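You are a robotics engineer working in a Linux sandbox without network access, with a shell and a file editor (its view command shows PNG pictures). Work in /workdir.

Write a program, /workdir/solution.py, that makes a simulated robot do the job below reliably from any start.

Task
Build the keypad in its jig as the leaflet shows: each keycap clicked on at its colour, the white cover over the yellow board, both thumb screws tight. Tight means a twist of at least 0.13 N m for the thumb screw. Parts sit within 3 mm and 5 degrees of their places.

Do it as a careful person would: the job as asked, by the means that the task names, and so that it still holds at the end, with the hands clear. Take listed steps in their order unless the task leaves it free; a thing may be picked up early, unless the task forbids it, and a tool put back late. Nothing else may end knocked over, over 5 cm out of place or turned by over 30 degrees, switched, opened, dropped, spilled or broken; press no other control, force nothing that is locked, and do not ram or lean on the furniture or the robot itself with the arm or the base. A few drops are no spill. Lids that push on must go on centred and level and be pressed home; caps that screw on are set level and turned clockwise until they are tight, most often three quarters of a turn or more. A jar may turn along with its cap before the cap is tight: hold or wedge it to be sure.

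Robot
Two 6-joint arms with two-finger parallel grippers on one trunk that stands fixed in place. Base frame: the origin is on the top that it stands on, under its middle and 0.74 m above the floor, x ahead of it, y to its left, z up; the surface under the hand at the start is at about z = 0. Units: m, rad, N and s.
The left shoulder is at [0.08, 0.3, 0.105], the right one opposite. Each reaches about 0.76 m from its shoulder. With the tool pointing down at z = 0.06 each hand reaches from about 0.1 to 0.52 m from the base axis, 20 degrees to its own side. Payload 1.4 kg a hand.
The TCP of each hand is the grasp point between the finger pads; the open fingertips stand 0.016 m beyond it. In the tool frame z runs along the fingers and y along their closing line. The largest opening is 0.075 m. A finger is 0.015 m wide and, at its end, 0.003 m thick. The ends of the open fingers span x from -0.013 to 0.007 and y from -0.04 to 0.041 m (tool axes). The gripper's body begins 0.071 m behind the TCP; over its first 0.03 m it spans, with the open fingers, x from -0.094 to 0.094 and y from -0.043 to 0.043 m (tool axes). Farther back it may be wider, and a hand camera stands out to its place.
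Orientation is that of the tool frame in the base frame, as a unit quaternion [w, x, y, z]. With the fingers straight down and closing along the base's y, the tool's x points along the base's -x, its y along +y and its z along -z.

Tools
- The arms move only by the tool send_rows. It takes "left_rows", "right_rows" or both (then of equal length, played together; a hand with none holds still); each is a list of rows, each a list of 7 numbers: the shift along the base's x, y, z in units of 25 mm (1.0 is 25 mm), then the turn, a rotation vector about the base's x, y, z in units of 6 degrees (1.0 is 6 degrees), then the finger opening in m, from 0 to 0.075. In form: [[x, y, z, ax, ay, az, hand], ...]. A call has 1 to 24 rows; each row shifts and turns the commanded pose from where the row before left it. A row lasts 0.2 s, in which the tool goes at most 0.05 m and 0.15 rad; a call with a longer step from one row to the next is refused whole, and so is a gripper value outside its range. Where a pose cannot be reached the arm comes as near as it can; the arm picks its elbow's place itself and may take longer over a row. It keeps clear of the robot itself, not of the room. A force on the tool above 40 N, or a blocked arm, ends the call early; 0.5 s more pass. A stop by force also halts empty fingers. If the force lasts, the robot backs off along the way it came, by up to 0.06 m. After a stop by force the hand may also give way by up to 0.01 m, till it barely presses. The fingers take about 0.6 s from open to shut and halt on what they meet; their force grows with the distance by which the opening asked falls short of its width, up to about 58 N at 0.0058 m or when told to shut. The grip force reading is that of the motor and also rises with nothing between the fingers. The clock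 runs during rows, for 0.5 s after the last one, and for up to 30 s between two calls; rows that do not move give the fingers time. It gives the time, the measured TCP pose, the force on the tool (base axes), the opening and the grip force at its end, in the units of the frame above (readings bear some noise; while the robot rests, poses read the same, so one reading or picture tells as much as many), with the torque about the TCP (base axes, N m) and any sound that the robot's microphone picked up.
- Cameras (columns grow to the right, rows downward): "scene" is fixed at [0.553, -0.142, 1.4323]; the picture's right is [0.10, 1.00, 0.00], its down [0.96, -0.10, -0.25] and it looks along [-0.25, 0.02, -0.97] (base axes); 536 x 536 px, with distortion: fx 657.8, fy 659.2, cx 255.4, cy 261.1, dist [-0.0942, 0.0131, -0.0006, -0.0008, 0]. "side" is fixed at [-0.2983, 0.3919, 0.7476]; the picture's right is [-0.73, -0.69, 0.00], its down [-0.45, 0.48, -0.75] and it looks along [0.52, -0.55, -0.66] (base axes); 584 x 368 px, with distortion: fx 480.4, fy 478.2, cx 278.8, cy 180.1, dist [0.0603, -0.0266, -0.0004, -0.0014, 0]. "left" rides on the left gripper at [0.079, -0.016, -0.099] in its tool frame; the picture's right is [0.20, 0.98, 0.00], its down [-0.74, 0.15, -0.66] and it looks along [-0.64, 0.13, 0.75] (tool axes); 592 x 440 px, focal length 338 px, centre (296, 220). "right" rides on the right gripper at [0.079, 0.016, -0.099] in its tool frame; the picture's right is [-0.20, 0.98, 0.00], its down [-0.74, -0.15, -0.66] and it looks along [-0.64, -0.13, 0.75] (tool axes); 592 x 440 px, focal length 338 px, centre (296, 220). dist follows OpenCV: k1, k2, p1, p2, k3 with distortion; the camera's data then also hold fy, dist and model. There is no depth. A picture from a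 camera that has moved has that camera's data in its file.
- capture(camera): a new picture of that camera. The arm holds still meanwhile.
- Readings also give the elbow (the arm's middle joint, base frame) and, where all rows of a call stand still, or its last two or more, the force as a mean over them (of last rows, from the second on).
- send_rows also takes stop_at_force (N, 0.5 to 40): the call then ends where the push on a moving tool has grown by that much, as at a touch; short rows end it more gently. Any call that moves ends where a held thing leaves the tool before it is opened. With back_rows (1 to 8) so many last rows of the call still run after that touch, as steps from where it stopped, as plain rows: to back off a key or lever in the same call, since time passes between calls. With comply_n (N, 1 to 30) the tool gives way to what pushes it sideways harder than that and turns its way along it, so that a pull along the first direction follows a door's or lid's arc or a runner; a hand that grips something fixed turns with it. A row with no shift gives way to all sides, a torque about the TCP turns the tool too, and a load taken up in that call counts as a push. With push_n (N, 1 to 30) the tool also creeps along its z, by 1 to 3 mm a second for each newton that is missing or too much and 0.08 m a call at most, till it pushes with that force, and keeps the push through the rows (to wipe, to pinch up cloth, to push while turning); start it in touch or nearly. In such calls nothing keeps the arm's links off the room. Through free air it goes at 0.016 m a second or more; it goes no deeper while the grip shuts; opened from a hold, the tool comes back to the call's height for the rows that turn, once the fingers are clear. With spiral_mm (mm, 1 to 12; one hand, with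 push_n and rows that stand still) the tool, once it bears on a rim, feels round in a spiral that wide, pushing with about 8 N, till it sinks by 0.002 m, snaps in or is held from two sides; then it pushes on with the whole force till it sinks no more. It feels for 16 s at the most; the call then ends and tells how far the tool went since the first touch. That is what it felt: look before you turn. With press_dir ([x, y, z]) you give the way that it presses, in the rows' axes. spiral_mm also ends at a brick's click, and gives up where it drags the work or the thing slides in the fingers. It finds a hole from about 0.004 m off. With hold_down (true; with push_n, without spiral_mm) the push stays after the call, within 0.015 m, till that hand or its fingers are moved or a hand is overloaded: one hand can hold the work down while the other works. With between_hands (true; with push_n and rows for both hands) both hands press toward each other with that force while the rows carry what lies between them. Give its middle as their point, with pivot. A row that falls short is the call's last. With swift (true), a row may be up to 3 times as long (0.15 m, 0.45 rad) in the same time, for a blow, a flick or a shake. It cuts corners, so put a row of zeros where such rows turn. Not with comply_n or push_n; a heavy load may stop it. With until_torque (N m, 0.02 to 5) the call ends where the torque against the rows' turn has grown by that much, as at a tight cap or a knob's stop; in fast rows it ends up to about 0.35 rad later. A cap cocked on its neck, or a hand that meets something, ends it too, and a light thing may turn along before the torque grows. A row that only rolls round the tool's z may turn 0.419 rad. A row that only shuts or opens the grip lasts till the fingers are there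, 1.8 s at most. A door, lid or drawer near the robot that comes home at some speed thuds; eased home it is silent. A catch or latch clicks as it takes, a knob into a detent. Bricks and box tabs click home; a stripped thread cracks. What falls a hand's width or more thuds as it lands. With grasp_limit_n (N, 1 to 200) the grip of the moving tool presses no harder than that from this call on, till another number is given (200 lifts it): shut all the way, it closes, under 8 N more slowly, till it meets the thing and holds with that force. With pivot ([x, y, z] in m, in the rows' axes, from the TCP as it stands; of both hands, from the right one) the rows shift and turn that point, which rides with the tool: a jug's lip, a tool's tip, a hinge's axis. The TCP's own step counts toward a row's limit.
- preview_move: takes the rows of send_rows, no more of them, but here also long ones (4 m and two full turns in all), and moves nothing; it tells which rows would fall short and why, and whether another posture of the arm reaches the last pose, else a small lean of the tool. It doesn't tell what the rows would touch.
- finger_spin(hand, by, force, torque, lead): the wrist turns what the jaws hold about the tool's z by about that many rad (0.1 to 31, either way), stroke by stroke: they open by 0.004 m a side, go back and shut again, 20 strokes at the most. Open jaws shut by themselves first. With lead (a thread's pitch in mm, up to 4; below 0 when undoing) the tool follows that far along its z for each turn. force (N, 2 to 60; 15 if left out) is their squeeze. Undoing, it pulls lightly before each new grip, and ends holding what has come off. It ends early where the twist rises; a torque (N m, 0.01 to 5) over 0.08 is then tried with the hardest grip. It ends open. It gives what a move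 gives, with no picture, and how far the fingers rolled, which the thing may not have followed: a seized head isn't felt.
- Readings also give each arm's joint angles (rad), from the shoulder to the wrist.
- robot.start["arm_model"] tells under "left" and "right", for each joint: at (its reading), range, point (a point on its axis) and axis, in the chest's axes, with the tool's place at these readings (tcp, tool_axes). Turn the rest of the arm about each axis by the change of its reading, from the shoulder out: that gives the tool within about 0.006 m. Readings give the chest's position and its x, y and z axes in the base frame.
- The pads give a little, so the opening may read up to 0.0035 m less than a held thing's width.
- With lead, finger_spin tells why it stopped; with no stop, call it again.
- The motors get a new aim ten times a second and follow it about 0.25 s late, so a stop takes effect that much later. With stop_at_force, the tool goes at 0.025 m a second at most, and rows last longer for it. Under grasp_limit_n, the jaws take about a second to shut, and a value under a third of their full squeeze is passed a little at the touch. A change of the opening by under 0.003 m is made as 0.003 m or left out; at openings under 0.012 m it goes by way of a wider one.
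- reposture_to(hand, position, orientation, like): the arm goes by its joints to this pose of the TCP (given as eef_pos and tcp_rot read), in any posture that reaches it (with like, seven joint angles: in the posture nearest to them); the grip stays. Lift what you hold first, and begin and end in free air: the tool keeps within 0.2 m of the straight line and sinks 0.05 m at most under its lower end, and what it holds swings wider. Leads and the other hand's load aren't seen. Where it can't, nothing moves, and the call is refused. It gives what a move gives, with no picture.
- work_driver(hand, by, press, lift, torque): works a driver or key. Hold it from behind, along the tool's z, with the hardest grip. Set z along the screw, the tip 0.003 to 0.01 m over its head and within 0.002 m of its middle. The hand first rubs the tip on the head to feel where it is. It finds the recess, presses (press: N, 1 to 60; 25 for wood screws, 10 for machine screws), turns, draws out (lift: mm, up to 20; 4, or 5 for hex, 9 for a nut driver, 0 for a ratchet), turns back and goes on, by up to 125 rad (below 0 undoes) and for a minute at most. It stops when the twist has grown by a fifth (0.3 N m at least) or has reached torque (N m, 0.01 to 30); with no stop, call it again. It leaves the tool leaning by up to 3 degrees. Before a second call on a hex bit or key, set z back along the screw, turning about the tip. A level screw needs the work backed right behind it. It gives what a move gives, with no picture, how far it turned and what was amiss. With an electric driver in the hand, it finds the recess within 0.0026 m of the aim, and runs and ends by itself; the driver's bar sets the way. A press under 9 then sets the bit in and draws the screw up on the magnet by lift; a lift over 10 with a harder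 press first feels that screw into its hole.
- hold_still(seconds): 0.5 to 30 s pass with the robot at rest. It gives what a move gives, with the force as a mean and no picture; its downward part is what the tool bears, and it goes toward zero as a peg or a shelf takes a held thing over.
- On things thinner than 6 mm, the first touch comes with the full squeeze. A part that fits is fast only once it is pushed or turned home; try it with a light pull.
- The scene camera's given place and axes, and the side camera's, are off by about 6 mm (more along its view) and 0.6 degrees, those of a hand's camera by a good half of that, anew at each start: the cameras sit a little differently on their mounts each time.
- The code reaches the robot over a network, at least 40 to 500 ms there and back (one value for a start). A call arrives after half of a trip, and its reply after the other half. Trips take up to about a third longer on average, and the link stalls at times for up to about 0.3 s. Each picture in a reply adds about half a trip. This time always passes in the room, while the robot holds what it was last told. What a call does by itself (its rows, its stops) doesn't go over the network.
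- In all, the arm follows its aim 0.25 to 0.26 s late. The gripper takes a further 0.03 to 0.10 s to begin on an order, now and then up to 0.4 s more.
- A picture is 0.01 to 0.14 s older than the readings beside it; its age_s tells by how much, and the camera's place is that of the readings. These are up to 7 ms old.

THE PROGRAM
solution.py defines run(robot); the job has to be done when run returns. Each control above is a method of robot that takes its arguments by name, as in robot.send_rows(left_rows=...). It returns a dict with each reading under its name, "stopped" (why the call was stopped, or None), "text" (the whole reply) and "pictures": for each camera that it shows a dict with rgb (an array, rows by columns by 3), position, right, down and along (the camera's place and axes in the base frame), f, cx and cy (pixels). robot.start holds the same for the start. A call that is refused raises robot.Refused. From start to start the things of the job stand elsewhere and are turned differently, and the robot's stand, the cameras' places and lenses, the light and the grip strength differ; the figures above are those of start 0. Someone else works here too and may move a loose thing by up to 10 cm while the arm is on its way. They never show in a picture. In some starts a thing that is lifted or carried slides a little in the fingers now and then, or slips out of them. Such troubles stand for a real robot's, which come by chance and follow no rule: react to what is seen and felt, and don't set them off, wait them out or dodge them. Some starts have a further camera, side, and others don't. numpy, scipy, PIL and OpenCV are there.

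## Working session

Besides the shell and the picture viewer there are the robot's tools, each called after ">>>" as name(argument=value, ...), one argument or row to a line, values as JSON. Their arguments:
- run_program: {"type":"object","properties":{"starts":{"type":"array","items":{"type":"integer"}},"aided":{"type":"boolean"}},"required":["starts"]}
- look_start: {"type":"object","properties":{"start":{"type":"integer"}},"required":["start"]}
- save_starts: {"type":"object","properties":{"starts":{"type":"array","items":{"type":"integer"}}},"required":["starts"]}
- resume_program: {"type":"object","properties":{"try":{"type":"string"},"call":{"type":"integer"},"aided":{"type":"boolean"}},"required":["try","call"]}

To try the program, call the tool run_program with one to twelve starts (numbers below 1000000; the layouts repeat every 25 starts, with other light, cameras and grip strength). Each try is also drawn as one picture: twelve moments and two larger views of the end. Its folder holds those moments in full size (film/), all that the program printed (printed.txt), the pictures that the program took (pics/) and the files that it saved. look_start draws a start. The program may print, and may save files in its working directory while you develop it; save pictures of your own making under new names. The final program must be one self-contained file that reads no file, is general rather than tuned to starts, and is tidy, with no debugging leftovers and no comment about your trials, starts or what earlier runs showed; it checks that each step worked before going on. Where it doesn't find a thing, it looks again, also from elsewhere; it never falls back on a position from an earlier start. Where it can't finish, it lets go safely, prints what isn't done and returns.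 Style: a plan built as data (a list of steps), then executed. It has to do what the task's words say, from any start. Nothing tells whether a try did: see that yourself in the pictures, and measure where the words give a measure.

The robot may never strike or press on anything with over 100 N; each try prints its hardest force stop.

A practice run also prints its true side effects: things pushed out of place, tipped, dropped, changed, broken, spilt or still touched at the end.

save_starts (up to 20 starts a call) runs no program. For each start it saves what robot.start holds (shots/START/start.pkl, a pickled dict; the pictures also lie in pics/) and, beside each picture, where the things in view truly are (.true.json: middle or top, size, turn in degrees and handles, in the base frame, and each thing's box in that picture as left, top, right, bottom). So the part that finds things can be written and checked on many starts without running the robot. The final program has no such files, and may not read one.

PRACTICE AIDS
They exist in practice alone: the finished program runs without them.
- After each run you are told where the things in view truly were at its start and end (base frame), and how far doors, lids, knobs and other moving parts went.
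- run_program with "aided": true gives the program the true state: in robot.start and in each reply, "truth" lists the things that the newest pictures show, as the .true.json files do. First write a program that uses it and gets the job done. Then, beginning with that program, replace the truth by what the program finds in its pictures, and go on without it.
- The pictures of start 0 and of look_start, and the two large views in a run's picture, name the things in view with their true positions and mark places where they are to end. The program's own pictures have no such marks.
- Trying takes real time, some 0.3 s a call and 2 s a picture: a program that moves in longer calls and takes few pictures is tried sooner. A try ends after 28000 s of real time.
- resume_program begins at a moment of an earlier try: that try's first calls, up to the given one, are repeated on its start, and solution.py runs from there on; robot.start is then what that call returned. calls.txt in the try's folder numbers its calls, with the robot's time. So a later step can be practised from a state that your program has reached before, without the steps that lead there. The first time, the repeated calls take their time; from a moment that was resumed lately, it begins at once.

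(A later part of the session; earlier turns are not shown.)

```bash
cd /workdir; cat src/50_parts.py src/60_arm.py src/70_world.py
```

```text
# ---------------------------------------------------------------- the parts, in mm, with +x toward the cable gland

KEY_COLOURS = ("red", "green", "blue", "orange", "black")
KEYS = [(colour, -74 + 32 * n, y) for n, colour in enumerate(KEY_COLOURS) for y in (-12.5, 12.5)]
ENDS = (-1, 1)


def guide(middle, length, face, top, across=False):
    """A chamfered block of the jig, whose inner face is that far from the jig's middle."""
    profile = [(0, 8), (0, top - 2), (2.6, top), (9.8, top), (9.8, 8)]
    corners = np.array([(middle + end * length / 2, face + np.sign(face) * u, z) for end in ENDS for u, z in profile])
    return corners[:, [1, 0, 2]] if across else corners


def mark(x, y, diameter, z, sides=20):
    return lathe(x, y, (diameter, z), (diameter, z + 0.02), sides=sides), "hole"


def jig_solids():
    yield box(0, 0, 300, 99.6, 0, 8), "plate"
    yield guide(0, 49.8, -123, 17.6, across=True), "stop"
    for end in ENDS:
        yield guide(18 * end, 13.8, 123, 15.8, across=True), "guide"
        for side in ENDS:
            yield guide(95.2 * end, 29.8, 28.9 * side, 15.8), "guide"


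def case_solids():
    yield box(0, 0, 244, 56, 0, 2.5, 4), "floor"
    for end in ENDS:
        yield box(0, 26.5 * end, 238, 3, 0, 12), "case"
        yield box(120.5 * end, 0, 3, 50, 0, 12), "case"
        yield box(116.5 * end, 0, 4.3, 47.6, 2, 17), "case"
        yield lathe(106 * end, 0, (12, 2), (12, 30.4)), "case"
        yield lathe(106 * end, 0, (12, 30.4), (12, 30.5)), "brass"
        yield mark(106 * end, 0, 5.2, 30.5, 12)
        for x in (-88, 0, 88):
            yield lathe(x, 14.5 * end, (8.8, 2), (8.8, 18), sides=16), "case"


def board_solids():
    yield box(0, 0, 190, 46, 0, 1.6), "yellow"
    yield box(76, 2.9, 8.8, 26, 1.6, 11.4), "mint"
    for end in ENDS:
        yield mark(88 * end, -14.1, 4.0, 1.6, 12)
    for colour, x, y in KEYS:
        yield box(x, y, 21.2, 18, 1.6, 1.62, 1.5), colour
        yield box(x, y, 11.9, 11.9, 1.6, 5.35), "black"
        yield box(x, y, 11.9, 11.9, 5.35, 5.4), "steel"
        yield lathe(x, y, (4, 5.4), (4, 8.9), (2.5, 10.4), sides=8), "stem"


def cover_solids():
    yield box(0, 0, 244, 56, 0, 23, 4), "white"
    for end in ENDS:
        yield mark(106 * end, 0, 6.7, 23, 12)
    for colour, x, y in KEYS:
        yield mark(x, y, 16.7, 23)
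    for colour, x, y in KEYS[::2]:
        yield box(x, 0, 21.8, 3, 23, 23.02), colour


def cap_solids(colour):
    yield lathe(0, 0, (15, 0), (15, 14.5), (14.2, 15.6), (12.5, 16), sides=28), colour


def screw_solids():
    yield lathe(0, 0, (5, 0), (5, 10), sides=8), "mirror"
    yield lathe(0, 0, (13.5, 10), (17.8, 13.5), (17.8, 24.5), (17, 25.9), sides=28), "mirror"
    yield lathe(0, 0, (17, 25.9), (17, 26), sides=28), "metal"


def block_solids():
    yield box(0, 0, 90, 36, 0, 14), "guide"


def rest_solids():
    yield box(0, 0, 170, 50, 0, 4), "case"
    for end in ENDS:
        yield box(62 * end, 0, 14, 54, 0, 13), "case"


def leaflet_solids():
    yield np.vstack([box(0, 0, 420, 193, 0, 1), box(0, 0, 420, 1, 264, 265)]), "paper"


def finger_solids(width, heel=False):
    sections = [(5, -5.2, 0.3, 3.25, 16.2), (6, -26, 0.4, 6.9, -10), (6, -62, 4, 25.6, -55), (6, -90, 4, 33, -66)]
    if heel:
        sections[2:3] = (6, -50, 2, 16, -32), (6, -92, 4, 25, -50)
    for side in ENDS:
        rings = [[(x, side * (width / 2 + y), z) for x, y in ((near, gap), (near, back), (far, gap), (far, gap + 1.5))]
                 for near, far, gap, back, z in sections]
        for ring, following in zip(rings, rings[1:]):
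            yield np.array(ring + following), "finger"


@dataclass(eq=False)
class Kind:
    """A sort of thing: the height at which it shows, its width in the fingers and their tips' height on it."""
    name: str
    shape: Shape
    level: float = 0.008
    width: float = 0.0
    tips: tuple = ()
    waist: float = 0.0  # The height of the middle of a round thing's barrel.

    @property
    def round(self):
        return self.waist > 0

    def tipped(self, angle):
        """The pose of a round thing that leans so far toward +x and touches the table, its waist over the origin."""
        T = pose(rotation=turn((0, angle, 0))) @ pose(-UP * self.waist)
        return shifted(T, -UP * apply(T, self.shape.corners)[:, 2].min())


JIG = Kind("jig", Shape(jig_solids()))
LEAFLET = Kind("leaflet", Shape(leaflet_solids(), 6.0))
BLOCK = Kind("screw block", Shape(block_solids()))
REST = Kind("board rest", Shape(rest_solids()))
CASE = Kind("case", Shape(case_solids()), 0.008, 0.056, (0.004,))
BOARD = Kind("board", Shape(board_solids()), 0.017, 0.046, (-0.003, 0.0006))
COVER = Kind("cover", Shape(cover_solids()), 0.025, 0.056, (0.008,))
SCREW = Kind("thumb screw", Shape(screw_solids(), 1.0), 0.025, 0.018, (0.015,), 0.018)
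CAPS = {colour: Kind(colour + " keycap", Shape(cap_solids(colour), 1.0), 0.008, 0.015, (0.007,), 0.008)
        for colour in KEY_COLOURS}
RAISED = 0.013  # How high the board lies on its rest.

# The robot's own bulk. The solids of an arm are listed by the joint in whose frame they are fixed.
FEET = [(0.06, -0.3, 0.085, 0.21), (0.06, 0.3, 0.085, 0.21), (0.0, 0.0, 0.1, 0.1)]
POLE = [lathe(0, 0, (96, 0), (96, 36)), lathe(0, 0, (66, 36), (66, 118))] + [
    np.vstack([lathe(25 - 0.29 * z, 0, (36, z), sides=8) for z in (low, low + 70)]) for low in range(110, 750, 70)]
LINK_SOLIDS = {0: [box(0, 0, 76, 204, -105, -99), lathe(0, 0, (72, -105), (72, 32), sides=8)],
               2: [box(0, 0, 56, 60, -294, -40, 12), box(0, 0, 76, 84, -40, 40, 12)],
               3: [box(60, 0, 76, 84, -283, -205, 12), box(0, 0, 60, 84, -275, -205, 12), box(0, 0, 54, 64, -205, 32, 12)],
               4: [box(-31, 0, 122, 62, -30, 30, 8), box(0, 0, 60, 70, -74, -30, 8)],
               6: [lathe(-44, 0, (64, -136), (64, -95), sides=8), box(-40, 0, 100, 140, -95, -60),
                   box(35, 0, 60, 20, -112, -90), box(83, 0, 44, 74, -118, -82)]}
# ---------------------------------------------------------------- the cameras and the arms

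FRICTION = np.array([1.5, 4.5, 2.5, 7.0, 7.5, 9.0]) * 0.001  # How far each joint trails its command.
OPEN = 0.075


class Trouble(Exception):
    """Something went wrong that another try may mend."""


class Refusal(Trouble):
    """A move that the robot cannot make; nothing has been touched."""


class FixedCamera:
    """A camera on a stand, whose true pose is a little off the given one."""

    doubt, mount = doubt(6, 10, 0.6, 0.6), np.eye(4)

    def __init__(self, robot, name, arms):
        self.robot, self.name, self.arms, self.error = robot, name, arms, np.zeros(6)
        self.given = View(robot.start["pictures"][name]).T

    def frames(self, joints):
        return [self.given @ nudged(np.eye(4), self.error)]

    def correct(self, step):
        self.error += step

    def capture(self):
        return self.view_of(self.robot.capture(camera=self.name)["pictures"][self.name])

    def view_of(self, picture):
        """The picture as a view in which the robot is masked."""
        view = View(picture)
        view.eye, view.joints = self, None
        parts = [apply(T, corners * MM) for arm in self.arms for n, T in enumerate(arm.frames(arm.joints))
                 for corners in LINK_SOLIDS.get(n, []) + [corners for corners, _ in finger_solids(arm.width / MM) if n == 6]]
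        for corners in parts + [corners * MM for corners in POLE]:
            view.hide(apply(inverse(self.given), corners))
        return view


class Arm:
    """One arm. Its poses are true ones: the readings, corrected by the flaws that the pictures reveal."""

    # Flaws at the base, at five joints, at the tool, and a last one that wanders as the arm moves.
    doubt = (np.array([(7, 7, 5, 1.1, 1.1, 1.6)] + [(0.3, 0.3, 0.3, 0.3, 1.5, 0.3)] * 3 + [
        (0.3, 0.3, 0.3, 1.5, 0.3, 0.3), (0.3, 0.3, 0.3, 0.3, 0.3, 1.5), (0.7, 0.7, 0.7, 0.25, 0.25, 0.25),
        (0.7, 0.7, 0.7, 0.2, 0.2, 0.2)]) * doubt(1, 1, 1, 1)).ravel()

    def __init__(self, robot, side):
        self.robot, self.side, self.error, self.sag = robot, side, np.zeros((8, 6)), np.zeros(6)
        self.held, self.heard = None, ""
        self.note(robot.start)
        self.aim, self.opening, self.last_seen = self.joints.copy(), min(self.width, OPEN), self.joints
        self.parked, self.away, self.refused = self.joints, False, []
        self.mount = inverse(self.reading) @ View(robot.start["pictures"][side]).T

    def note(self, reply):
        w, *xyz = reply[self.side + "_tcp_rot"]
        self.reading = pose(reply[self.side + "_eef_pos"], Rotation.from_quat([*xyz, w]).as_matrix())
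        self.joints = joints_for(self.side, self.reading)
        self.width, self.force = reply[self.side + "_width"], np.array(reply[self.side + "_ft_force"])
        self.reply, self.heard = reply, self.heard + (reply.get("heard") or "")

    def frames(self, joints):
        flaws = [pose(shift, rotation) for shift, rotation in zip(self.error[:, :3], turn(self.error[:, 3:]))]
        frames = link_frames(self.side, joints, flaws)
        return frames + [frames[-1] @ flaws[-1]]

    def correct(self, step):
        self.error += step.reshape(-1, 6)

    @property
    def T(self):
        return self.frames(self.joints)[-1]

    def joints_at(self, T, rounds=4):
        """The joint readings at which the tool truly is at T."""
        nominal = T
        for _ in range(rounds):
            joints = joints_for(self.side, nominal)
            nominal = nudged(link_frames(self.side, joints)[-1], difference(T, self.frames(joints)[-1]))
        return joints_for(self.side, nominal)

    def slack(self, joints):
        """How far both these readings and the joints that truly go with them are from the limits."""
        return min(slack(joints), slack(joints_for(self.side, self.frames(joints)[-1])))

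    def calibrate(self, picture):
        """Find from the open fingers where the camera truly sits; tells how well they matched."""
        view, fingers, given = View(picture), Shape(finger_solids(self.width / MM), 1.0), inverse(self.mount)
        view.free[300:] = 0
        rough = pose(best_shifts(view, fingers, given, 30)[0][:3, 3], given[:3, :3])
        found = fit(view, fingers, rough, np.diag(doubt(5, 5, 0.25, 0.25) ** -2), (), (12, 10, 8, 6, 4, 3, 2), given)
        if found.score > 0.7:
            self.mount = inverse(found.T)
        return found.score

    def capture(self):
        return self.view_of(self.robot.capture(camera=self.side)["pictures"][self.side])

    def view_of(self, picture):
        """The picture as a view in which the hand itself is masked."""
        view = View(picture)
        view.eye, view.joints = self, self.joints
        for corners in [corners for corners, _ in finger_solids(self.width / MM)] + [box(-40, 0, 100, 150, -90, -63)]:
            view.hide(apply(inverse(self.mount), corners * MM))
        return view

    def rows(self, poses, short=True):
        """The rows that take the commanded pose through these nominal poses."""
        rows = []
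        for before, T in zip([link_frames(self.side, self.aim)[-1], *poses], poses):
            step = difference(T, before)
            parts = int(max(norm(step[:3]) / 0.0495, norm(step[3:]) / 0.149)) + 1 if short else 1
            rows += [[*(step[:3] / parts / 0.025), *(np.degrees(step[3:]) / parts / 6), self.opening]] * parts
        return rows

    def play(self, poses, still=1, **options):
        """Send the commanded pose through these nominal poses; tells why it stopped early, if it did."""
        rows = self.rows(poses) + [[0.0] * 6 + [self.opening]] * still
        self.aim = joints_for(self.side, poses[-1]) if poses else self.aim
        for first in range(0, len(rows), 24):
            self.note(self.robot.send_rows(**{self.side + "_rows": rows[first:first + 24]}, **options))
            stopped = self.reply["stopped"]
            if stopped:
                self.relax()
                break
        if self.held and not self.grips(self.held.kind):
            raise Trouble(f"the {self.held.kind.name} slipped out of the fingers")
        return stopped

    def relax(self):
        """Have the commanded pose be the measured one."""
        self.aim, reply = self.joints, self.reply
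        if "commanded pose is now the measured one" not in reply["text"]:
            with suppress(self.robot.Refused):
                self.note(self.robot.reposture_to(hand=self.side, position=reply[self.side + "_eef_pos"],
                                                  orientation=reply[self.side + "_tcp_rot"],
                                                  like=reply[self.side + "_joint angles"]))

    def grips(self, kind):
        return -0.004 < self.width - kind.width < 0.0015

    def accepts(self, stops):
        """Whether the robot itself finds these joint readings in reach, one after the other."""
        stops = np.array([self.aim, *stops])
        far = np.r_[0, np.cumsum(distance(stops[:-1], stops[1:]) + 1e-6)]
        marks = np.unique(np.r_[far, np.linspace(0, far[-1], 26 - len(stops))])[1:]
        poses = [link_frames(self.side, joints)[-1] for joints in np.array([np.interp(marks, far, each) for each in stops.T]).T]
        return "every row is in reach" in self.robot.preview_move(**{self.side + "_rows": self.rows(poses, False)})["text"]

    def line(self, start, goal, speed, straight=True):
        """The poses to command so that the joints, which trail them, go from start to goal."""
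        if slack(goal) < 0:
            raise Trouble(f"the {self.side} arm is at the end of its reach")
        lead = self.sag + FRICTION * np.clip((goal - self.joints) / 0.003, -1, 1)
        return path(self.side, start + lead, goal + lead, speed, straight)

    def go(self, joints, speed=1.0, straight=False):
        """Go to these joint readings through free air."""
        stopped = self.play(self.line(self.joints, joints, speed, straight))
        if stopped:
            raise Trouble(f"the {self.side} arm stopped: {stopped}")
        self.sag += 0.3 * np.clip(joints - self.joints, -0.005, 0.005)

    def move(self, T, speed=0.3):
        self.go(self.joints_at(T), speed, True)

    def lower(self, start, goal, force, speed):
        """Go on the line between two poses, the first of them near, until the tool meets that force; tells if it did."""
        return bool(self.play(self.line(self.joints_at(start), self.joints_at(goal), speed), stop_at_force=force))

    def centred(self, T, angle):
        """The pose from which a roll by that angle keeps the tool nearest to T; the readings' axis is not the true one."""
        reading = link_frames(self.side, self.joints_at(T))[-1]
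        passed = [self.frames(joints_for(self.side, reading @ flat(0, 0, part)))[-1][:3, 3] for part in np.linspace(0, angle, 5)]
        return shifted(T, T[:3, 3] - np.mean(passed, 0))

    def spin(self, angle):
        """One clockwise stroke on a screw's head, which ends with open fingers; tells why it stopped early, if it did."""
        self.note(self.robot.finger_spin(hand=self.side, by=float(angle), force=30, torque=0.2, lead=0.8))
        stopped = self.reply["stopped"]
        self.relax()
        return stopped or ""

    def grip(self, opening):
        self.opening = opening
        self.play([], still=2)


def path(side, start, goal, speed=1.0, straight=False):
    """Poses between two sets of joint angles, a row apart, easing in and out: on a line, or as the joints turn."""
    first, last = (link_frames(side, joints)[-1] for joints in (start, goal))

    def at(share):
        return nudged(first, difference(last, first) * share) if straight else link_frames(side, start + (goal - start) * share)[-1]

    probes = [at(share) for share in np.linspace(0, 1, 7)]
    pieces = np.array([difference(B, A) for A, B in zip(probes, probes[1:])])
    rows = 6 * max(norm(pieces[:, :3], axis=1).max() / 0.045, norm(pieces[:, 3:], axis=1).max() / 0.14) / speed
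    pace = np.ones(int(rows) + 2)
    pace[[0, -1]] = 0.5
    return [at(share) for share in np.cumsum(pace) / pace.sum()]


# ---------------------------------------------------------------- what is known of the table

class Thing:
    """A part: at pose T on the table, or at pose grip in the tool frame of its holder."""

    def __init__(self, kind, T, doubt):
        self.kind, self.T, self.doubt = kind, T, doubt
        self.holder, self.grip, self.fitted, self.vague, self.turned = None, None, False, False, 0.0

    def correct(self, step):
        self.T = nudged(self.T, step)

    @property
    def place(self):
        return self.holder.T @ self.grip if self.holder else self.T

    @property
    def middle(self):
        return apply(self.place, UP * self.kind.waist)


def fit_noise(view, shape, T):
    """The covariance of a fit's errors that more edge points would not average out."""
    pixel = norm(T[:3, 3]) / view.focal[0]
    blur = 0.5 * pixel / shape.span
    return block_diag(np.eye(3) * (0.0001 + 0.3 * pixel) ** 2 + np.outer(T[:3, 3], T[:3, 3]) * blur ** 2,
                      np.eye(3) * (0.0015 + blur) ** 2)


class World:
    """One Kalman filter over the flaws of the arms and cameras and the poses of the things."""

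    def __init__(self, eyes):
        self.cov, self.slots, self.things = np.zeros((0, 0)), {}, []
        for eye in eyes:
            self.enrol(eye)

    def enrol(self, member):
        self.slots[member] = np.arange(len(member.doubt)) + len(self.cov)
        self.cov = block_diag(self.cov, np.diag(member.doubt ** 2))

    def add(self, kind, T, doubt):
        thing = Thing(kind, T, doubt)
        self.enrol(thing)
        self.things.append(thing)
        return thing

    def forget(self, thing):
        self.things.remove(thing)
        del self.slots[thing]
        kept = np.concatenate(list(self.slots.values()))
        self.cov = self.cov[np.ix_(kept, kept)]
        self.slots = {member: np.searchsorted(kept, slots) for member, slots in self.slots.items()}

    def of(self, kind):
        return [thing for thing in self.things if thing.kind is kind]

    def fade(self, slots, share, doubt):
        """Keep only a share of what was learnt about these states, and add doubt."""
        self.cov[slots] *= share
        self.cov[:, slots] *= share
        self.cov[slots, slots] += doubt ** 2

    def relocate(self, thing, T, doubt):
        thing.T = T
        self.fade(self.slots[thing], 0.0, doubt)

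    def loosen(self, thing, doubt):
        self.fade(self.slots[thing], 1.0, doubt)

    def camera(self, view):
        return view.eye.frames(view.joints)[-1] @ view.eye.mount

    def scene(self, view, without=None):
        """The things as shapes in the camera's axes."""
        into = inverse(self.camera(view))
        return [(thing.kind.shape, inverse(view.eye.mount) @ thing.grip if thing.holder is view.eye else into @ thing.place)
                for thing in self.things if thing is not without]

    def wander(self, view):
        arm = view.eye
        if view.joints is not None and view.joints is not arm.last_seen:
            share = np.exp(-0.05 - norm(view.joints - arm.last_seen) / 0.4)
            arm.error[-1] *= share
            self.fade(self.slots[arm][-6:], share, arm.doubt[-6:] * np.sqrt(1 - share ** 2))
            arm.last_seen = view.joints

    def match(self, view, thing, T, cov):
        """Fit the thing near pose T in the camera's axes, where cov tells how far off that may be."""
        shape, others, scale = thing.kind.shape, self.scene(view, thing), view.focal[0] / max(norm(T[:3, 3]), 0.1)
        sideways = np.eye(3) - np.outer(unit(T[:3, 3]), unit(T[:3, 3]))
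        slide = np.sqrt(np.linalg.eigvalsh(sideways @ cov[:3, :3] @ sideways)[-1])
        reach = 2.5 * scale * np.hypot(slide, 0.5 * shape.radius * np.sqrt(np.trace(cov[3:, 3:])))

        def refined(rough):
            found = fit(view, shape, rough, np.linalg.inv(cov), others, (8, 5, 3, 2, 2) if reach > 5 else (5, 3, 2, 2), T)
            step = difference(found.T, T)
            if step @ np.linalg.solve(cov, step) > 36 or found.count < 12:
                found.score = 0.0
            return found

        fits = [refined(T)] if reach < 9 else []
        if not fits or fits[0].sought and fits[0].score < 0.65:
            fits.append(refined(best_shifts(view, shape, T, int(np.clip(reach, 10, 50)), others)[0]))
        return max(fits, key=lambda found: found.score)

    def observe(self, view, thing, least=0.5):
        """Correct all beliefs by where the view shows the thing, if it does; gives the fit."""
        self.wander(view)
        camera = self.camera(view)
        T, H = inverse(camera) @ thing.T, np.zeros((6, len(self.cov)))
        H[:, self.slots[thing]] = np.eye(6)
        H[:, self.slots[view.eye]] = -np.hstack([lever(thing.T[:3, 3] - F[:3, 3]) @ both(F[:3, :3])
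                                                 for F in view.eye.frames(view.joints)])
        H = both(camera[:3, :3].T) @ H
        link = self.cov @ H.T
        cov = H @ link + fit_noise(view, thing.kind.shape, T)
        found = self.match(view, thing, T, cov)
        if found.score >= least:
            step = link @ np.linalg.solve(cov, difference(found.T, T))
            for member, slots in self.slots.items():
                member.correct(step[slots])
            self.cov -= link @ found.information @ np.linalg.solve(np.eye(6) + cov @ found.information, link.T)
            self.cov = (self.cov + self.cov.T) / 2
        return found

    def observe_held(self, view, thing, slip, least=0.5):
        """Correct the grip by where the view shows the held thing; slip is its doubt along, across and up the pads."""
        into, up = inverse(view.eye.mount), unit(thing.grip[:3, 2] * (1, 0, 1))
        pads = into[:3, :3] @ np.array([np.cross((0, 1, 0), up), (0, 1, 0), up]).T
        axes = lever(into[:3, :3] @ (thing.grip[:3, 3] - (0, 0, 0.012))) @ both(pads) * slip
        T = into @ thing.grip
        cov = axes @ axes.T + fit_noise(view, thing.kind.shape, T)
        found = self.match(view, thing, T, cov)
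        if found.score >= least:
            thing.grip = view.eye.mount @ nudged(T, axes @ axes.T @ np.linalg.solve(cov, difference(found.T, T)))
        return found
```

```bash
cd /workdir; cat src/72_search.py
```

```text
# ---------------------------------------------------------------- finding things on the table

CELL = 0.003
CELLS = np.stack(np.meshgrid(np.arange(-0.48, 0.75, CELL), np.arange(-0.81, 0.81, CELL), indexing="ij"), -1)
WOOD = tone(np.array(COLOURS["wood"]))


def closeness(hues, hue, width):
    return np.exp(-0.5 * (norm(hues - hue, axis=-1) / width) ** 2)


def table_hue(world, views):
    """The commonest warm hue that one camera shows just in front of the robot."""
    points, hues = np.mgrid[0.08:0.4:0.01, -0.4:0.4:0.01, 0:1].reshape(3, -1).T, []
    for view in views:
        pixels = view.pixels(apply(inverse(world.camera(view)), points))
        hues.append(tone(view.sample(pixels))[view.shows(pixels), 1:])
    hues, hue = np.vstack(hues), WOOD[1:]
    for width in (0.12, 0.08, 0.06, 0.04, 0.03, 0.02, 0.02):
        hue = np.average(hues, 0, closeness(hues, hue, width) + 1e-12)
    return hue


def contrast(view):
    """The picture's tones, less those of the bare table nearby."""
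    tones = view.tones()
    few, near = tones[::4, ::4], np.r_[0, view.eye.hue]
    for _ in range(3):
        bare = (closeness(few[..., 1:], near[..., 1:], 0.03) * view.free[::4, ::4] + 1e-9)[..., None]
        usual = np.r_[(few[..., :1] * bare).sum() / bare.sum(), view.eye.hue]
        near = (cv2.GaussianBlur(few * bare, (0, 0), 9) + 0.02 * usual) / (cv2.GaussianBlur(bare, (0, 0), 9)[..., None] + 0.02)
    return np.float32(tones - cv2.resize(near, tones.shape[1::-1]))


def slide(image, kernel):
    return cv2.filter2D(image, -1, kernel, borderType=cv2.BORDER_CONSTANT)


def detail(image):
    return image - cv2.GaussianBlur(image, (0, 0), 2.0, borderType=cv2.BORDER_CONSTANT)


def spun(image, degrees):
    return cv2.warpAffine(image, cv2.getRotationMatrix2D(((len(image) - 1) / 2,) * 2, degrees, 1), image.shape[:2])


def peaks(scores, cells, most, apart):
    """The best places in score maps, given as (degrees, map), as (score, pose)."""
    best, angle = np.zeros(cells.shape[:2], np.float32), np.zeros(cells.shape[:2])
    for degrees, score in scores:
        angle[score > best] = np.radians(degrees)
        best = np.maximum(best, score)
    for _ in range(most):
        cell = np.unravel_index(best.argmax(), best.shape)
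        yield float(best[cell]), flat(*cells[cell], angle[cell])
        best[norm(cells - cells[cell], axis=-1) < apart] = 0


def template(shape, palette, step, rim):
    """The contrast that the shape shows from above, and the cells that it and a rim of table cover."""
    size = step * int((shape.span + rim) / CELL / step + 1)
    steps = np.arange(-size, size + 1) * CELL
    points = np.stack(np.meshgrid(steps, steps, [0.0], indexing="ij"), -1).reshape(-1, 3)
    material = shape.cast(100 * UP, unit(points - 100 * UP))[1].reshape(len(steps), -1)
    tones = np.float32((tone(palette[material]) - WOOD) * (material >= 0)[..., None])
    around = np.float32(cv2.distanceTransform(np.uint8(material < 0), cv2.DIST_L2, 3) * CELL <= rim)
    return cv2.GaussianBlur(tones, (0, 0), 0.7 * step)[::step, ::step].copy(), around[::step, ::step].copy()


class Overhead:
    """What some views show on a level plane, cell by cell, and where any of them sees the bare table."""

    def __init__(self, world, views, level, allowed=True):
        points = np.dstack([CELLS, np.full(CELLS.shape[:2], level)]).astype(np.float32)
        total, self.bare = np.zeros(CELLS.shape[:2] + (7,), np.float32), np.zeros(CELLS.shape[:2], np.float32)
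        for view in views:
            camera = world.camera(view)
            seen = apply(inverse(camera).astype(np.float32), points)
            pixels, far = view.pixels(seen).astype(np.float32), norm(seen, axis=-1)
            shown = view.shows(pixels) & (seen[..., 2] > 0) & (camera[2, 3] > 0.3 * far)
            for leaflet in world.of(LEAFLET):
                into = inverse(leaflet.T) @ camera
                shown[shown] = LEAFLET.shape.cast(into[:3, 3], unit(seen[shown]) @ into[:3, :3].T)[1] < 0
            values, far = cv2.remap(contrast(view), pixels, None, cv2.INTER_LINEAR)[shown], far[shown, None]
            total[shown] += np.c_[values, values ** 2, far ** 0] * (view.focal[0] / 1000) ** 2 * camera[2, 3] ** 3 / far ** 5
            self.bare[shown] = np.maximum(self.bare[shown], closeness(values[:, 1:], 0, 0.035))
        self.allowed = allowed & np.ones(self.bare.shape, bool)
        self.layers = total / (total[..., 6:] + 0.02) * self.allowed[..., None]
        for x, y, length, width in FEET:
            self.layers[(abs(CELLS - (x, y)) < (length / 2, width / 2)).all(-1)] = 0

    def table(self):
        """The corners of the table top, as far as it is seen."""
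        solid = cv2.morphologyEx(np.uint8(self.bare > 0.5), cv2.MORPH_OPEN, np.ones((7, 7)))
        _, patches = cv2.connectedComponents(cv2.dilate(solid, np.ones((11, 11))))
        cells = CELLS[(patches == np.bincount(patches[solid > 0]).argmax()) & (solid > 0)]
        return cells[ConvexHull(cells).vertices]

    def leaflet(self, jig):
        """Where, near the jig, the leaflet's front foot best follows an edge of the bare table, as (score, pose)."""
        x, y = np.meshgrid(*[np.arange(-42, 43) * 2 * CELL] * 2, indexing="ij")
        inside, front = (abs(x) < 0.21) & (abs(y) < 0.0965), (abs(x) < 0.228) & (abs(y + 0.085) < 0.03)
        kernel = np.float32(sum(weight * part / part.sum() for weight, part in
                                ((1, front & ~inside), (-0.7, front & inside), (-0.5, inside))))
        beside = abs((CELLS - jig.T[:2, 3]) @ jig.T[:2, :2])
        bare, near = cv2.pyrDown(np.maximum(self.bare, (beside < (0.155, 0.055)).all(-1))), norm(beside[::2, ::2], axis=-1) < 0.36
        scores = ((degrees, slide(bare, spun(kernel, degrees)) * near) for degrees in range(0, 360, 2))
        return next(peaks(scores, CELLS[::2, ::2], 1, 0.0))

    def places(self, kind):
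        """Where it looks most like this kind of thing, as (likeness, pose)."""
        layers, step = (self.layers, 1) if kind.round else (cv2.pyrDown(self.layers), 2)
        looks = [template(kind.shape, palette, step, 0.006 if kind.round else 0.012) for palette in kind.shape.palettes]
        if kind is BOARD:  # Glare comes and goes on it; its fine pattern stays.
            pattern, looks = detail(layers[..., :3]), [(detail(tones), around) for tones, around in looks]
            layers = np.dstack([pattern, pattern ** 2, layers[..., 6]])
        care = np.float32([0.1 if len(looks) > 1 else 1, 1, 1])
        allowed = self.allowed & (cv2.blur(self.bare, (19, 19) if kind.round else (61, 61)) > (0.42 if kind.round else 0.15))

        def score(degrees, tones, around):
            expected = spun(tones, degrees)
            power = expected ** 2 @ care
            return degrees, 2 * sum(slide(layers[..., c], expected[..., c] * care[c]) for c in range(3)) / (
                slide(layers[..., 3:6] @ care, spun(around, degrees)) + slide(layers[..., 6], 0.7 * power)
                + 0.3 * power.sum()) * allowed[::step, ::step]

        scores = (score(degrees, *look) for degrees in range(0, 1 if kind.round else 360, 5) for look in looks)
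        return peaks(scores, CELLS[::step, ::step], 8 if kind.round else 6, max(0.02, 0.25 * kind.shape.radius))


def best_views(world, views, thing):
    """The views that show some of the thing, those that show it whole and large first."""
    def merit(view):
        points = apply(inverse(world.camera(view)) @ thing.T, thing.kind.shape.points[::5])
        share = (view.shows(view.pixels(points)) & (points[:, 2] > 0)).mean()
        return share ** 2 * np.sqrt(view.focal[0] / norm(points.mean(0))) * (share > 0.1)

    merits = {view: merit(view) for view in views}
    return sorted((view for view in views if merits[view] > 0), key=merits.get, reverse=True)


def evidence(world, views, thing):
    """How well the best views bear out that the thing is where it is believed to be; small things need a hand's camera."""
    views = [view for view in views if view.joints is not None or not thing.kind.round]
    fits = (world.observe(view, thing, least=np.inf) for view in best_views(world, views, thing))
    scores = sorted(islice((found.score for found in fits if found.sought >= 12), 3), reverse=True)[:2]
    return float(np.mean(scores)) * (1.0 if len(scores) > 1 else 0.9) if scores else 0.0


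def gland_evidence(world, views, T):
    """How much the spot where a case at T has its cable gland differs from the table on both sides of it."""
    spots = np.array([(x, y + side, 0.008) for side in (0, -0.013, 0.013) for x in (0.126, 0.129, 0.132) for y in (-0.002, 0, 0.002)])
    total, weights = 0.04, 0.5
    for view in views:
        points = apply(inverse(world.camera(view)) @ T, spots)
        pixels = view.pixels(points)
        clear = (view.shows(pixels) & (points[:, 2] > 0) & np.isinf(render(world.scene(view), unit(points))[0])).reshape(3, -1)
        tones = tone(view.sample(pixels)).reshape(3, -1, 3)
        gaps = [norm((tones[0, clear[0]] - np.median(tones[n, clear[n]], 0)) * (0.3, 1, 1), axis=1).sum() for n in (1, 2) if clear[n].any()]
        if gaps:
            sharpness = (view.focal[0] / norm(points[0]) / 1000) ** 2
            total, weights = total + sharpness * min(gaps), weights + sharpness * clear[0].sum()
    return total / weights


def standing(world, kind, T, fallen=False):
    """The poses that a thing found at about the level pose T may have."""
    if not kind.round:
        height = (RAISED / 3 if fallen else RAISED) * (kind is BOARD)
        return [T @ flat(0, 0, yaw, height) for yaw in ((0, np.pi) if kind in (JIG, BOARD, COVER) else (0,))]
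    holes = [block.T @ flat(0.022 * end, 0, 0, 0.004) for block in world.of(BLOCK) * (kind is SCREW) for end in ENDS]
    toppled = [T @ spin @ kind.tipped(np.pi / 2) for spin in SPINS[::2]] + [T @ kind.tipped(np.pi)]
    return ([hole for hole in holes if norm(hole[:2, 3] - T[:2, 3]) < 0.016] or [T]) + toppled * fallen


def identify(world, views, thing):
    """Find from close views how a round thing stands or lies; tells how well they bear that out."""
    trials = []
    for T in standing(world, thing.kind, flat(*thing.middle[:2]), fallen=True):
        for across, turning in ((4, 10), (1.5, 5), (0.5, 2)):
            rough = doubt(across, 0.2, 0.05, 0.01 if abs(T[2, 2]) > 0.9 else turning)
            world.relocate(thing, T, rough)
            fits = [world.observe(view, thing, least=np.inf) for view in views]
            steps = [difference(world.camera(view) @ found.T, T) for view, found in zip(views, fits)]
            T = nudged(T, np.average(steps, 0, [found.score ** 4 + 1e-9 for found in fits]) * (1, 1, 0, 0, 0, 1))
        trials.append((sum(found.sought * (found.score - 0.7) for found in fits), np.mean([found.score for found in fits]), T, rough))
    _, proof, T, rough = max(trials, key=lambda trial: trial[0])
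    world.relocate(thing, T, rough)
    return proof


def occupied(world, kind, T):
    """Whether a known thing is where one of this kind seems to be."""
    return any(within(apply(thing.T, thing.kind.shape.corners)[:, :2], T[:3, 3]) > -0.004 - 0.002 * kind.round - 0.006 * thing.kind.round
               for thing in world.things if not thing.holder and (kind, thing.kind) not in ((SCREW, BLOCK), (BOARD, REST)))


def search(world, views, wanted, allowed, fallen=False):
    """Add to the world those of the wanted kinds, one for each mention, that the views show in the allowed cells.

    Things that have fallen may have toppled or lie askew. Gives the kinds that are still wanted."""
    wanted, candidates, doubtful = list(wanted), [], []
    levels = {kind: 0.008 if fallen and kind is not COVER else kind.level for kind in wanted}
    for level in set(levels.values()):
        overhead = Overhead(world, views, level, allowed)
        for kind in (kind for kind in levels if levels[kind] == level):
            candidates += [(score, kind, T) for score, T in overhead.places(kind) if score > 0.25 - 0.1 * fallen]
    candidates += [(0.8, SCREW, block.T @ flat(0.022 * end, 0)) for block in world.of(BLOCK) * (not fallen) for end in ENDS]
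    for queue, least in ((candidates, 0.75), (doubtful, 0.55)):
        for score, kind, T in sorted(queue, key=lambda candidate: -candidate[0] - (not candidate[1].round)):
            if kind not in wanted or occupied(world, kind, T):
                continue
            if kind.round:
                rough = doubt(4, 0.2, 0.05, 0.01 + 8 * fallen)
            else:
                rough = doubt(7, 5, 3, 4) if fallen else doubt(20 if kind is JIG else 7, 0.2, 0.05, 4)
            thing, tried = world.add(kind, T, rough), []
            for thing.T in standing(world, kind, T, fallen):
                tried.append((evidence(world, views, thing), thing.T))
            proof, thing.T = max(tried, key=lambda trial: trial[0])
            if proof < least:
                world.forget(thing)
                doubtful += [(proof, kind, T)] * (queue is candidates and proof >= 0.55)
                continue
            wanted.remove(kind)
            shown = best_views(world, views, thing)
            for view in shown:
                world.observe(view, thing)
            if kind is CASE:
                thing.T = max(thing.T, thing.T @ flat(0, 0, np.pi), key=lambda T: gland_evidence(world, shown, T))
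            if fallen and thing.T[2, 3] < 0.002 and tilt(thing.T) < 0.03:
                world.relocate(thing, flat(*thing.T[:2, 3], heading(thing.T)), doubt(1.5, 0.2, 0.05, 0.01 if kind.round else 1))
    return wanted


def within(corners, points):
    """How far points lie inside the convex outline of these corners."""
    planes = ConvexHull(corners).equations
    return -(points[..., :2] @ planes[:, :2].T + planes[:, 2]).max(-1)
```

```bash
cd /workdir; cat src/74_planner.py
```

```text
# ---------------------------------------------------------------- planning

BULK = {n: Shape([(corners, "finger") for corners in solids], 25.0) for n, solids in LINK_SOLIDS.items()}
MAST = Shape([(corners, "finger") for corners in POLE], 99.0)
TIP, SPARE, WIDE = 0.016, 0.009, 0.016
EXTREMES = np.array([(-0.092, 0, -0.05, 1), (0.105, 0, -0.082, 1), (0, 0, TIP, 1)])  # The heel, the camera and the tips.
DETOUR = 2.5
LEANS = np.radians([0, 10, -10, 20, -20, 28, -28, 36, -36])
SLANTS = {50: 0.0, 57: 0.5, 90: 1.0, 140: 0.5, 147: 0.0}
SPINS = np.array([flat(0, 0, yaw) for yaw in np.radians(np.arange(0, 360, 15))])
SPOTS = np.mgrid[-0.2:0.5:0.03, -0.57:0.6:0.03].reshape(2, -1).T


@lru_cache(None)
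def finger_points(millimetres):
    fingers = Shape(finger_solids(millimetres, heel=True), 10.0)
    return np.unique(np.vstack([fingers.corners, fingers.points]), axis=0)


def holds(kind):
    """The ways to hold a thing, as (cost, the tool's pose in the thing's frame); the tool leans about its closing line."""
    places = [(0, 0)] if kind.round else product((0, np.pi), (0, 0.03, -0.03, 0.055, -0.055))
    for (yaw, along), (choice, height), lean in product(places, enumerate(kind.tips), LEANS):
        tips = flat(along, 0, yaw, height + 0.005 * abs(np.sin(lean)))
        yield ((lean / 0.3) ** 2 + (along / 0.045) ** 2 + 6 * choice,
               tips @ pose(rotation=turn((0, -lean, 0)) @ DOWN) @ pose((0, 0, -TIP)))


def slanted_holds(kind, steepest=180):
    """The ways to hold a round thing that has toppled: the tool is at an angle to its axis."""
    for (slant, cost), side in product(SLANTS.items(), ENDS):
        if slant <= steepest:
            yield cost, pose(UP * kind.waist, turn((0, side * np.radians(slant), 0)) @ DOWN) @ pose((0, 0, 0.0038 - TIP))


def footing_gap(points):
    """How far points are from the pole's base and from the arms' foot plates."""
    pole = np.c_[norm(points[:, :2], axis=1) - 0.048, points[:, 2] - 0.036]
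    plates = [abs(points - shoulder(side) * (1, 1, 0)) - (0.038, 0.102, 0.006) for side in SIDES]
    return min(norm(beyond.clip(0), axis=1).min() for beyond in (pole, *plates))


def above(kind, T):
    """The pose from which the tool goes down to pose T on such a thing."""
    return shifted(T, UP * max(0.025 if kind.round else 0.035, 0.048 + TIP - T[2, 3]))


def strain(joints):
    """The cost of being near the joints' limits or far round with the wrist."""
    return np.maximum(0, 1 - slack(joints) / 0.14) ** 2 * 3 + 0.05 * joints[..., 5] ** 2


class Room:
    """What one arm has to keep clear of while the other is parked."""

    def __init__(self, world, arm, other, walls):
        self.arm, self.walls = arm, ConvexHull(walls).equations
        self.things = [(thing, inverse(thing.T)) for thing in world.things if not thing.holder]
        self.robot = [(BULK[n], inverse(T)) for n, T in enumerate(other.frames(other.parked)) if n in BULK]

    def gaps(self, joints, opening, load=np.zeros((0, 3)), without=None):
        """How far the arm, with a load's points in its tool frame, is from itself, the table and each other obstacle."""
        frames = self.arm.frames(joints)
        fingers = finger_points(round(opening / MM))
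        as_read = apply(link_frames(self.arm.side, joints)[-1], fingers)  # The robot guards itself by its readings.
        fingers, body, load = (apply(frames[-1], points) for points in (fingers, BULK[6].points, load))
        hand = np.vstack([fingers, body, load])
        whole = np.vstack([hand] + [apply(frames[n], BULK[n].points) for n in (2, 3, 4)])
        low = whole[whole[:, 2] < 0.1]

        def gap(shape, into, points):
            return shape.distance(apply(into, points)).min(initial=1.0)

        return np.array([
            min(gap(BULK[n], inverse(frames[n]), hand) + 0.025 for n in (0, 2)),
            min(3 * fingers[:, 2].min(), body[:, 2].min() - 0.004, load[:, 2].min(initial=1.0)),
            min(gap(BULK[n], inverse(frames[n]), load) for n in (0, 2)),
            -(whole[:, :2] @ self.walls[:, :2].T + self.walls[:, 2]).max(),
            MAST.distance(whole).min() - 0.005,
            footing_gap(as_read) - 0.008,
            min(gap(shape, into, whole[::2]) for shape, into in self.robot) - 0.03,
            *(gap(LEAFLET.shape, into, whole) - 0.008 if thing.kind is LEAFLET else gap(thing.kind.shape, into, low)
              for thing, into in self.things if thing is not without)])

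    def poses(self, kind, T, hold):
        """The tool's poses in this hold on such a thing at T, with a first guess at the cost of each."""
        on_end = abs(T[..., 2, 2]).min() > 0.95
        poses = T[..., None, :, :] @ (SPINS[::1 if on_end else len(SPINS) // 2] if kind.round else SPINS[:1]) @ hold
        raised = poses + (above(kind, poses.reshape(-1, 4, 4)[0]) - poses.reshape(-1, 4, 4)[0])
        guesses = np.maximum(*(strain(joints_for(self.arm.side, each)) for each in (poses, raised)))
        return poses, np.where((poses[..., 2, :] @ EXTREMES.T).min(-1) > -0.001, guesses, np.inf)

    def cost(self, thing, T, opening):
        """The cost of coming down to pose T on the thing; infinite where that can't be done."""
        poses = np.array([T, above(thing.kind, T)])
        joints = np.vstack([[self.arm.joints_at(each, 2) for each in poses], joints_for(self.arm.side, poses)])
        least_slack, least_gap = (0.02, -0.002) if thing.holder else (0.035, 0.001)  # No grip is quite as planned.
        if slack(joints).min() < least_slack or any(abs(joints[0] - refused).max() < 0.1 for refused in self.arm.refused):
            return np.inf
        gaps = np.minimum(*(self.gaps(each, opening, without=thing) for each in joints[:2]))
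        crowding = np.maximum(0, 1 - gaps / np.r_[0.05, np.full(len(gaps) - 1, 0.01)]) ** 2
        return strain(joints).max() + 3 * crowding.sum() if gaps.min() > least_gap else np.inf

    def stance(self, thing, T, hold):
        """The best pose of the tool in this hold on the thing at T, as (cost, pose)."""
        poses, guesses = self.poses(thing.kind, T, hold)
        best = np.inf, None
        for n in np.argsort(guesses):
            if guesses[n] > min(best[0] - 0.1, 5):
                break
            cost = self.cost(thing, poses[n], thing.kind.width + SPARE)
            best = (cost, poses[n]) if cost < best[0] else best
        return best

    def raised(self, joints, height):
        """The joints with the tool lifted to that height, and drawn in as far as that takes."""
        posture = posture_of(self.arm.side, link_frames(self.arm.side, joints)[-1])
        for inward in np.arange(0, 0.15, 0.005):
            lifted = joints_for(self.arm.side, pose_of(self.arm.side, posture + (0, -inward, max(0, height - posture[2]), 0, 0, 0)))
            if self.arm.slack(lifted) > 0.04:
                return lifted
        return joints

    def waypoints(self, start, goal):
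        """Joint angles at random, more or less between start and goal, with the hand well up."""
        random = np.random.default_rng(0)
        first, last = (posture_of(self.arm.side, link_frames(self.arm.side, joints)[-1]) for joints in (start, goal))
        for _ in range(250):
            posture = first + (last - first) * random.uniform(-0.1, 1.1, 6) + random.normal(0, (0.15, 0, 0, 0.1, 0.05, 0.4))
            posture[1:3] = random.uniform((0.15, 0.08), (0.42, 0.16))
            joints = joints_for(self.arm.side, pose_of(self.arm.side, posture))
            if self.arm.slack(joints) > 0.04:
                yield joints

    def route(self, start, goal, opening, load=np.zeros((0, 3)), without=None):
        """The joint angles to pass from start to goal, or None where there is no clear way."""
        ends = np.minimum(*(self.gaps(joints, opening, load, without) for joints in (start, goal)))
        least = np.minimum(np.r_[0.03, np.full(len(ends) - 1, 0.012)], ends - 0.001)

        def clear(*stops):
            counts = [int(distance(a, b) / 0.03) + 1 for a, b in zip(stops, stops[1:])]
            passed = np.vstack([np.linspace(b, a, count, endpoint=False) for a, b, count in zip(stops, stops[1:], counts)])
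            return all((self.gaps(joints, opening, load, without) >= least).all()
                       for joints in np.random.default_rng(0).permutation(passed))

        if clear(start, goal):
            return [goal]
        for height in (0.08, 0.1, 0.125, 0.15):
            stops = [start, self.raised(start, height), self.raised(goal, height), goal]
            if clear(*stops):
                return stops[1:]
        trees = [[[end]] + [[end, up] for up in [self.raised(end, 0.11)] if clear(end, up)] for end in (start, goal)]
        for joints in filter(lambda joints: clear(joints, joints), self.waypoints(start, goal)):
            links = [next((way + [joints] for way in sorted(tree, key=lambda way: distance(way[-1], joints))[:3]
                           if clear(way[-1], joints)), None) for tree in trees]
            if all(links):
                stops = links[0] + links[1][-2::-1]
                for n in range(len(stops) - 2, 0, -1):
                    if clear(stops[n - 1], stops[n + 1]):
                        del stops[n]
                return stops[1:]
            for tree, link in zip(trees, links):
                tree += [link] * bool(link)


def load_points(kind, grip):
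    return apply(grip, kind.shape.points[::len(kind.shape.points) // (60 if kind.round else 400)])


@dataclass
class Grasp:
    """One arm's hold on a thing at one place."""
    cost: float
    room: Room
    hold: np.ndarray
    T: np.ndarray


def grasps(ways, thing, T):
    """Those of the ways, given as (cost, room, hold), in which the thing at T can be held; the best first."""
    found = []
    for cost, room, hold in sorted(ways, key=lambda way: way[0]):
        more, stance = room.stance(thing, T, hold)
        if more < np.inf:
            found.append(Grasp(cost + more, room, hold, stance))
    return sorted(found, key=lambda grasp: grasp.cost)


def ways_of(found):
    return [(grasp.cost, grasp.room, grasp.hold) for grasp in found]


def footprints(things, rim=0.0):
    """The cells that these things cover, with a rim."""
    cells = np.zeros(CELLS.shape[:2], np.uint8)
    for thing in things:
        outline = cv2.convexHull(np.int32((apply(thing.T, thing.kind.shape.corners)[:, :2] - CELLS[0, 0])[:, ::-1] / CELL))
        cv2.fillConvexPoly(cells, outline, 1)
        cv2.polylines(cells, [outline], True, 1, 1 + int(2 * rim / CELL))
    return cells > 0


def free_spots(world, thing, table, bare):
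    """Level poses where the thing would lie clear of everything, with the cost of what is near."""
    kind = thing.kind
    others = [other for other in world.things if other is not thing and not other.holder]
    free = bare & (within(table, CELLS) > 0.03) & ~footprints(others)
    room = cv2.distanceTransform(np.uint8(free), cv2.DIST_L2, 5) * CELL
    spots = (np.array([flat(x, y) for x, y in SPOTS])[:, None] @ SPINS[:1 if kind.round else None]).reshape(-1, 4, 4)
    length = np.ptp(kind.shape.corners[:, 0]) - kind.width + 0.03 * (not kind.round)
    spines = (spots @ np.array([(along, 0, 0, 1) for along in np.linspace(-0.5, 0.5, 9) * length]).T)[:, :2]
    rows, columns = np.int32((spines - CELLS[0, 0, :, None]) / CELL).transpose(1, 0, 2)
    margin = room[rows.clip(0, room.shape[0] - 1), columns.clip(0, room.shape[1] - 1)].min(1) - kind.width / 2
    from_feet = np.min([norm(spots[:, :2, 3] - (x, y), axis=1) for x, y, _, _ in FEET], 0)
    costs = 3 * np.maximum(0, 1 - margin / 0.04) ** 2 + 6 * np.maximum(0, 1 - from_feet / 0.22) ** 2
    rests = [rest.T @ flat(0, 0, yaw, RAISED) for rest in world.of(REST) * (kind is BOARD) for yaw in (0, np.pi)]
    return np.array([*rests, *spots[margin > 0.01]]), np.r_[np.zeros(len(rests)), costs[margin > 0.01]]


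def relays(thing, takes, gives, spots, costs, tip=0):
    """Ways by a spot where one grasp ends and the next begins, as (cost, take, spot, grasp there).

    A round thing may be let go tipped by so many degrees; it then drops onto its nearest face."""
    def guess(found, places):
        return np.min([grasp.cost + grasp.room.poses(thing.kind, places, grasp.hold)[1].min(-1) for grasp in found], 0)

    takes, gives = ([grasp for n, grasp in enumerate(found) if sum(g.room is grasp.room for g in found[:n]) < 6]
                    for found in (takes, gives))
    ends = spots
    if tip:
        spots, costs = (spots[::3, None] @ SPINS).reshape(-1, 4, 4), costs[::3].repeat(len(SPINS))
        spots, ends = (spots @ thing.kind.tipped(np.radians(angle)) for angle in (tip, 90 * round(tip / 90)))
    guesses, options = costs + guess(takes, spots) + guess(gives, ends), []
    for n in np.argsort(guesses)[:16]:
        if guesses[n] == np.inf or len(options) >= 3 and guesses[n] > min(option[0] for option in options) - 0.3:
            break
        puts, regrasps = grasps(ways_of(takes), thing, spots[n]), grasps(ways_of(gives), thing, ends[n])
        for put in puts[:2] * bool(regrasps):
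            take = next(take for take in takes if take.hold is put.hold and take.room is put.room)
            options.append((DETOUR + costs[n] + put.cost + regrasps[0].cost, take, spots[n], put))
    return options


def plan_move(rooms, thing, goal, spots):
    """The next leg in bringing a thing to its goal, as (grasp that takes it, where it goes, grasp there), or None."""
    kind = thing.kind

    def ways(choice):
        return [(cost, room, hold) for cost, hold in choice for room in rooms]

    def best(options):
        for _, take, place, put in sorted(options, key=lambda option: option[0])[:12]:
            arm = take.room.arm
            start = arm.joints if thing.holder else arm.joints_at(above(kind, take.T))
            if take.room.route(start, arm.joints_at(above(kind, put.T)), kind.width,
                               load_points(kind, inverse(take.hold)), thing):
                return take, place, put

    def stages(toppled):
        """The tilts at which to set the thing down on the way, and the grasps that may take it on from there."""
        if not toppled or kind is not SCREW:
            yield 22 * toppled, grasps(ways(holds(kind)), thing, goal)
        if toppled:
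            slanted = ways(slanted_holds(kind, 60))
            gives = grasps(slanted, thing, goal) if kind is SCREW else [Grasp(*way, None) for way in slanted]
            yield from ((90, gives), (112, gives))

    if thing.holder:
        takes = [Grasp(0.0, next(room for room in rooms if room.arm is thing.holder), inverse(thing.grip), None)]
    else:
        takes = grasps(ways(holds(kind) if upright(thing.T) else slanted_holds(kind)), thing, thing.T)
    if not takes:
        return None
    toppled = takes[0].hold[2, 2] > -0.72
    options = [(put.cost, take, goal, put) for take in takes if kind is SCREW or not toppled
               for put in grasps(ways_of([take]), thing, goal)]
    leg = best(option for option in options if option[0] < DETOUR + (2 if thing.holder else takes[0].cost))
    for tip, gives in () if leg else stages(toppled):
        options += relays(thing, takes, gives, *spots(), tip) if gives else []
        leg = best(options)
        if leg:
            break
    return leg
```

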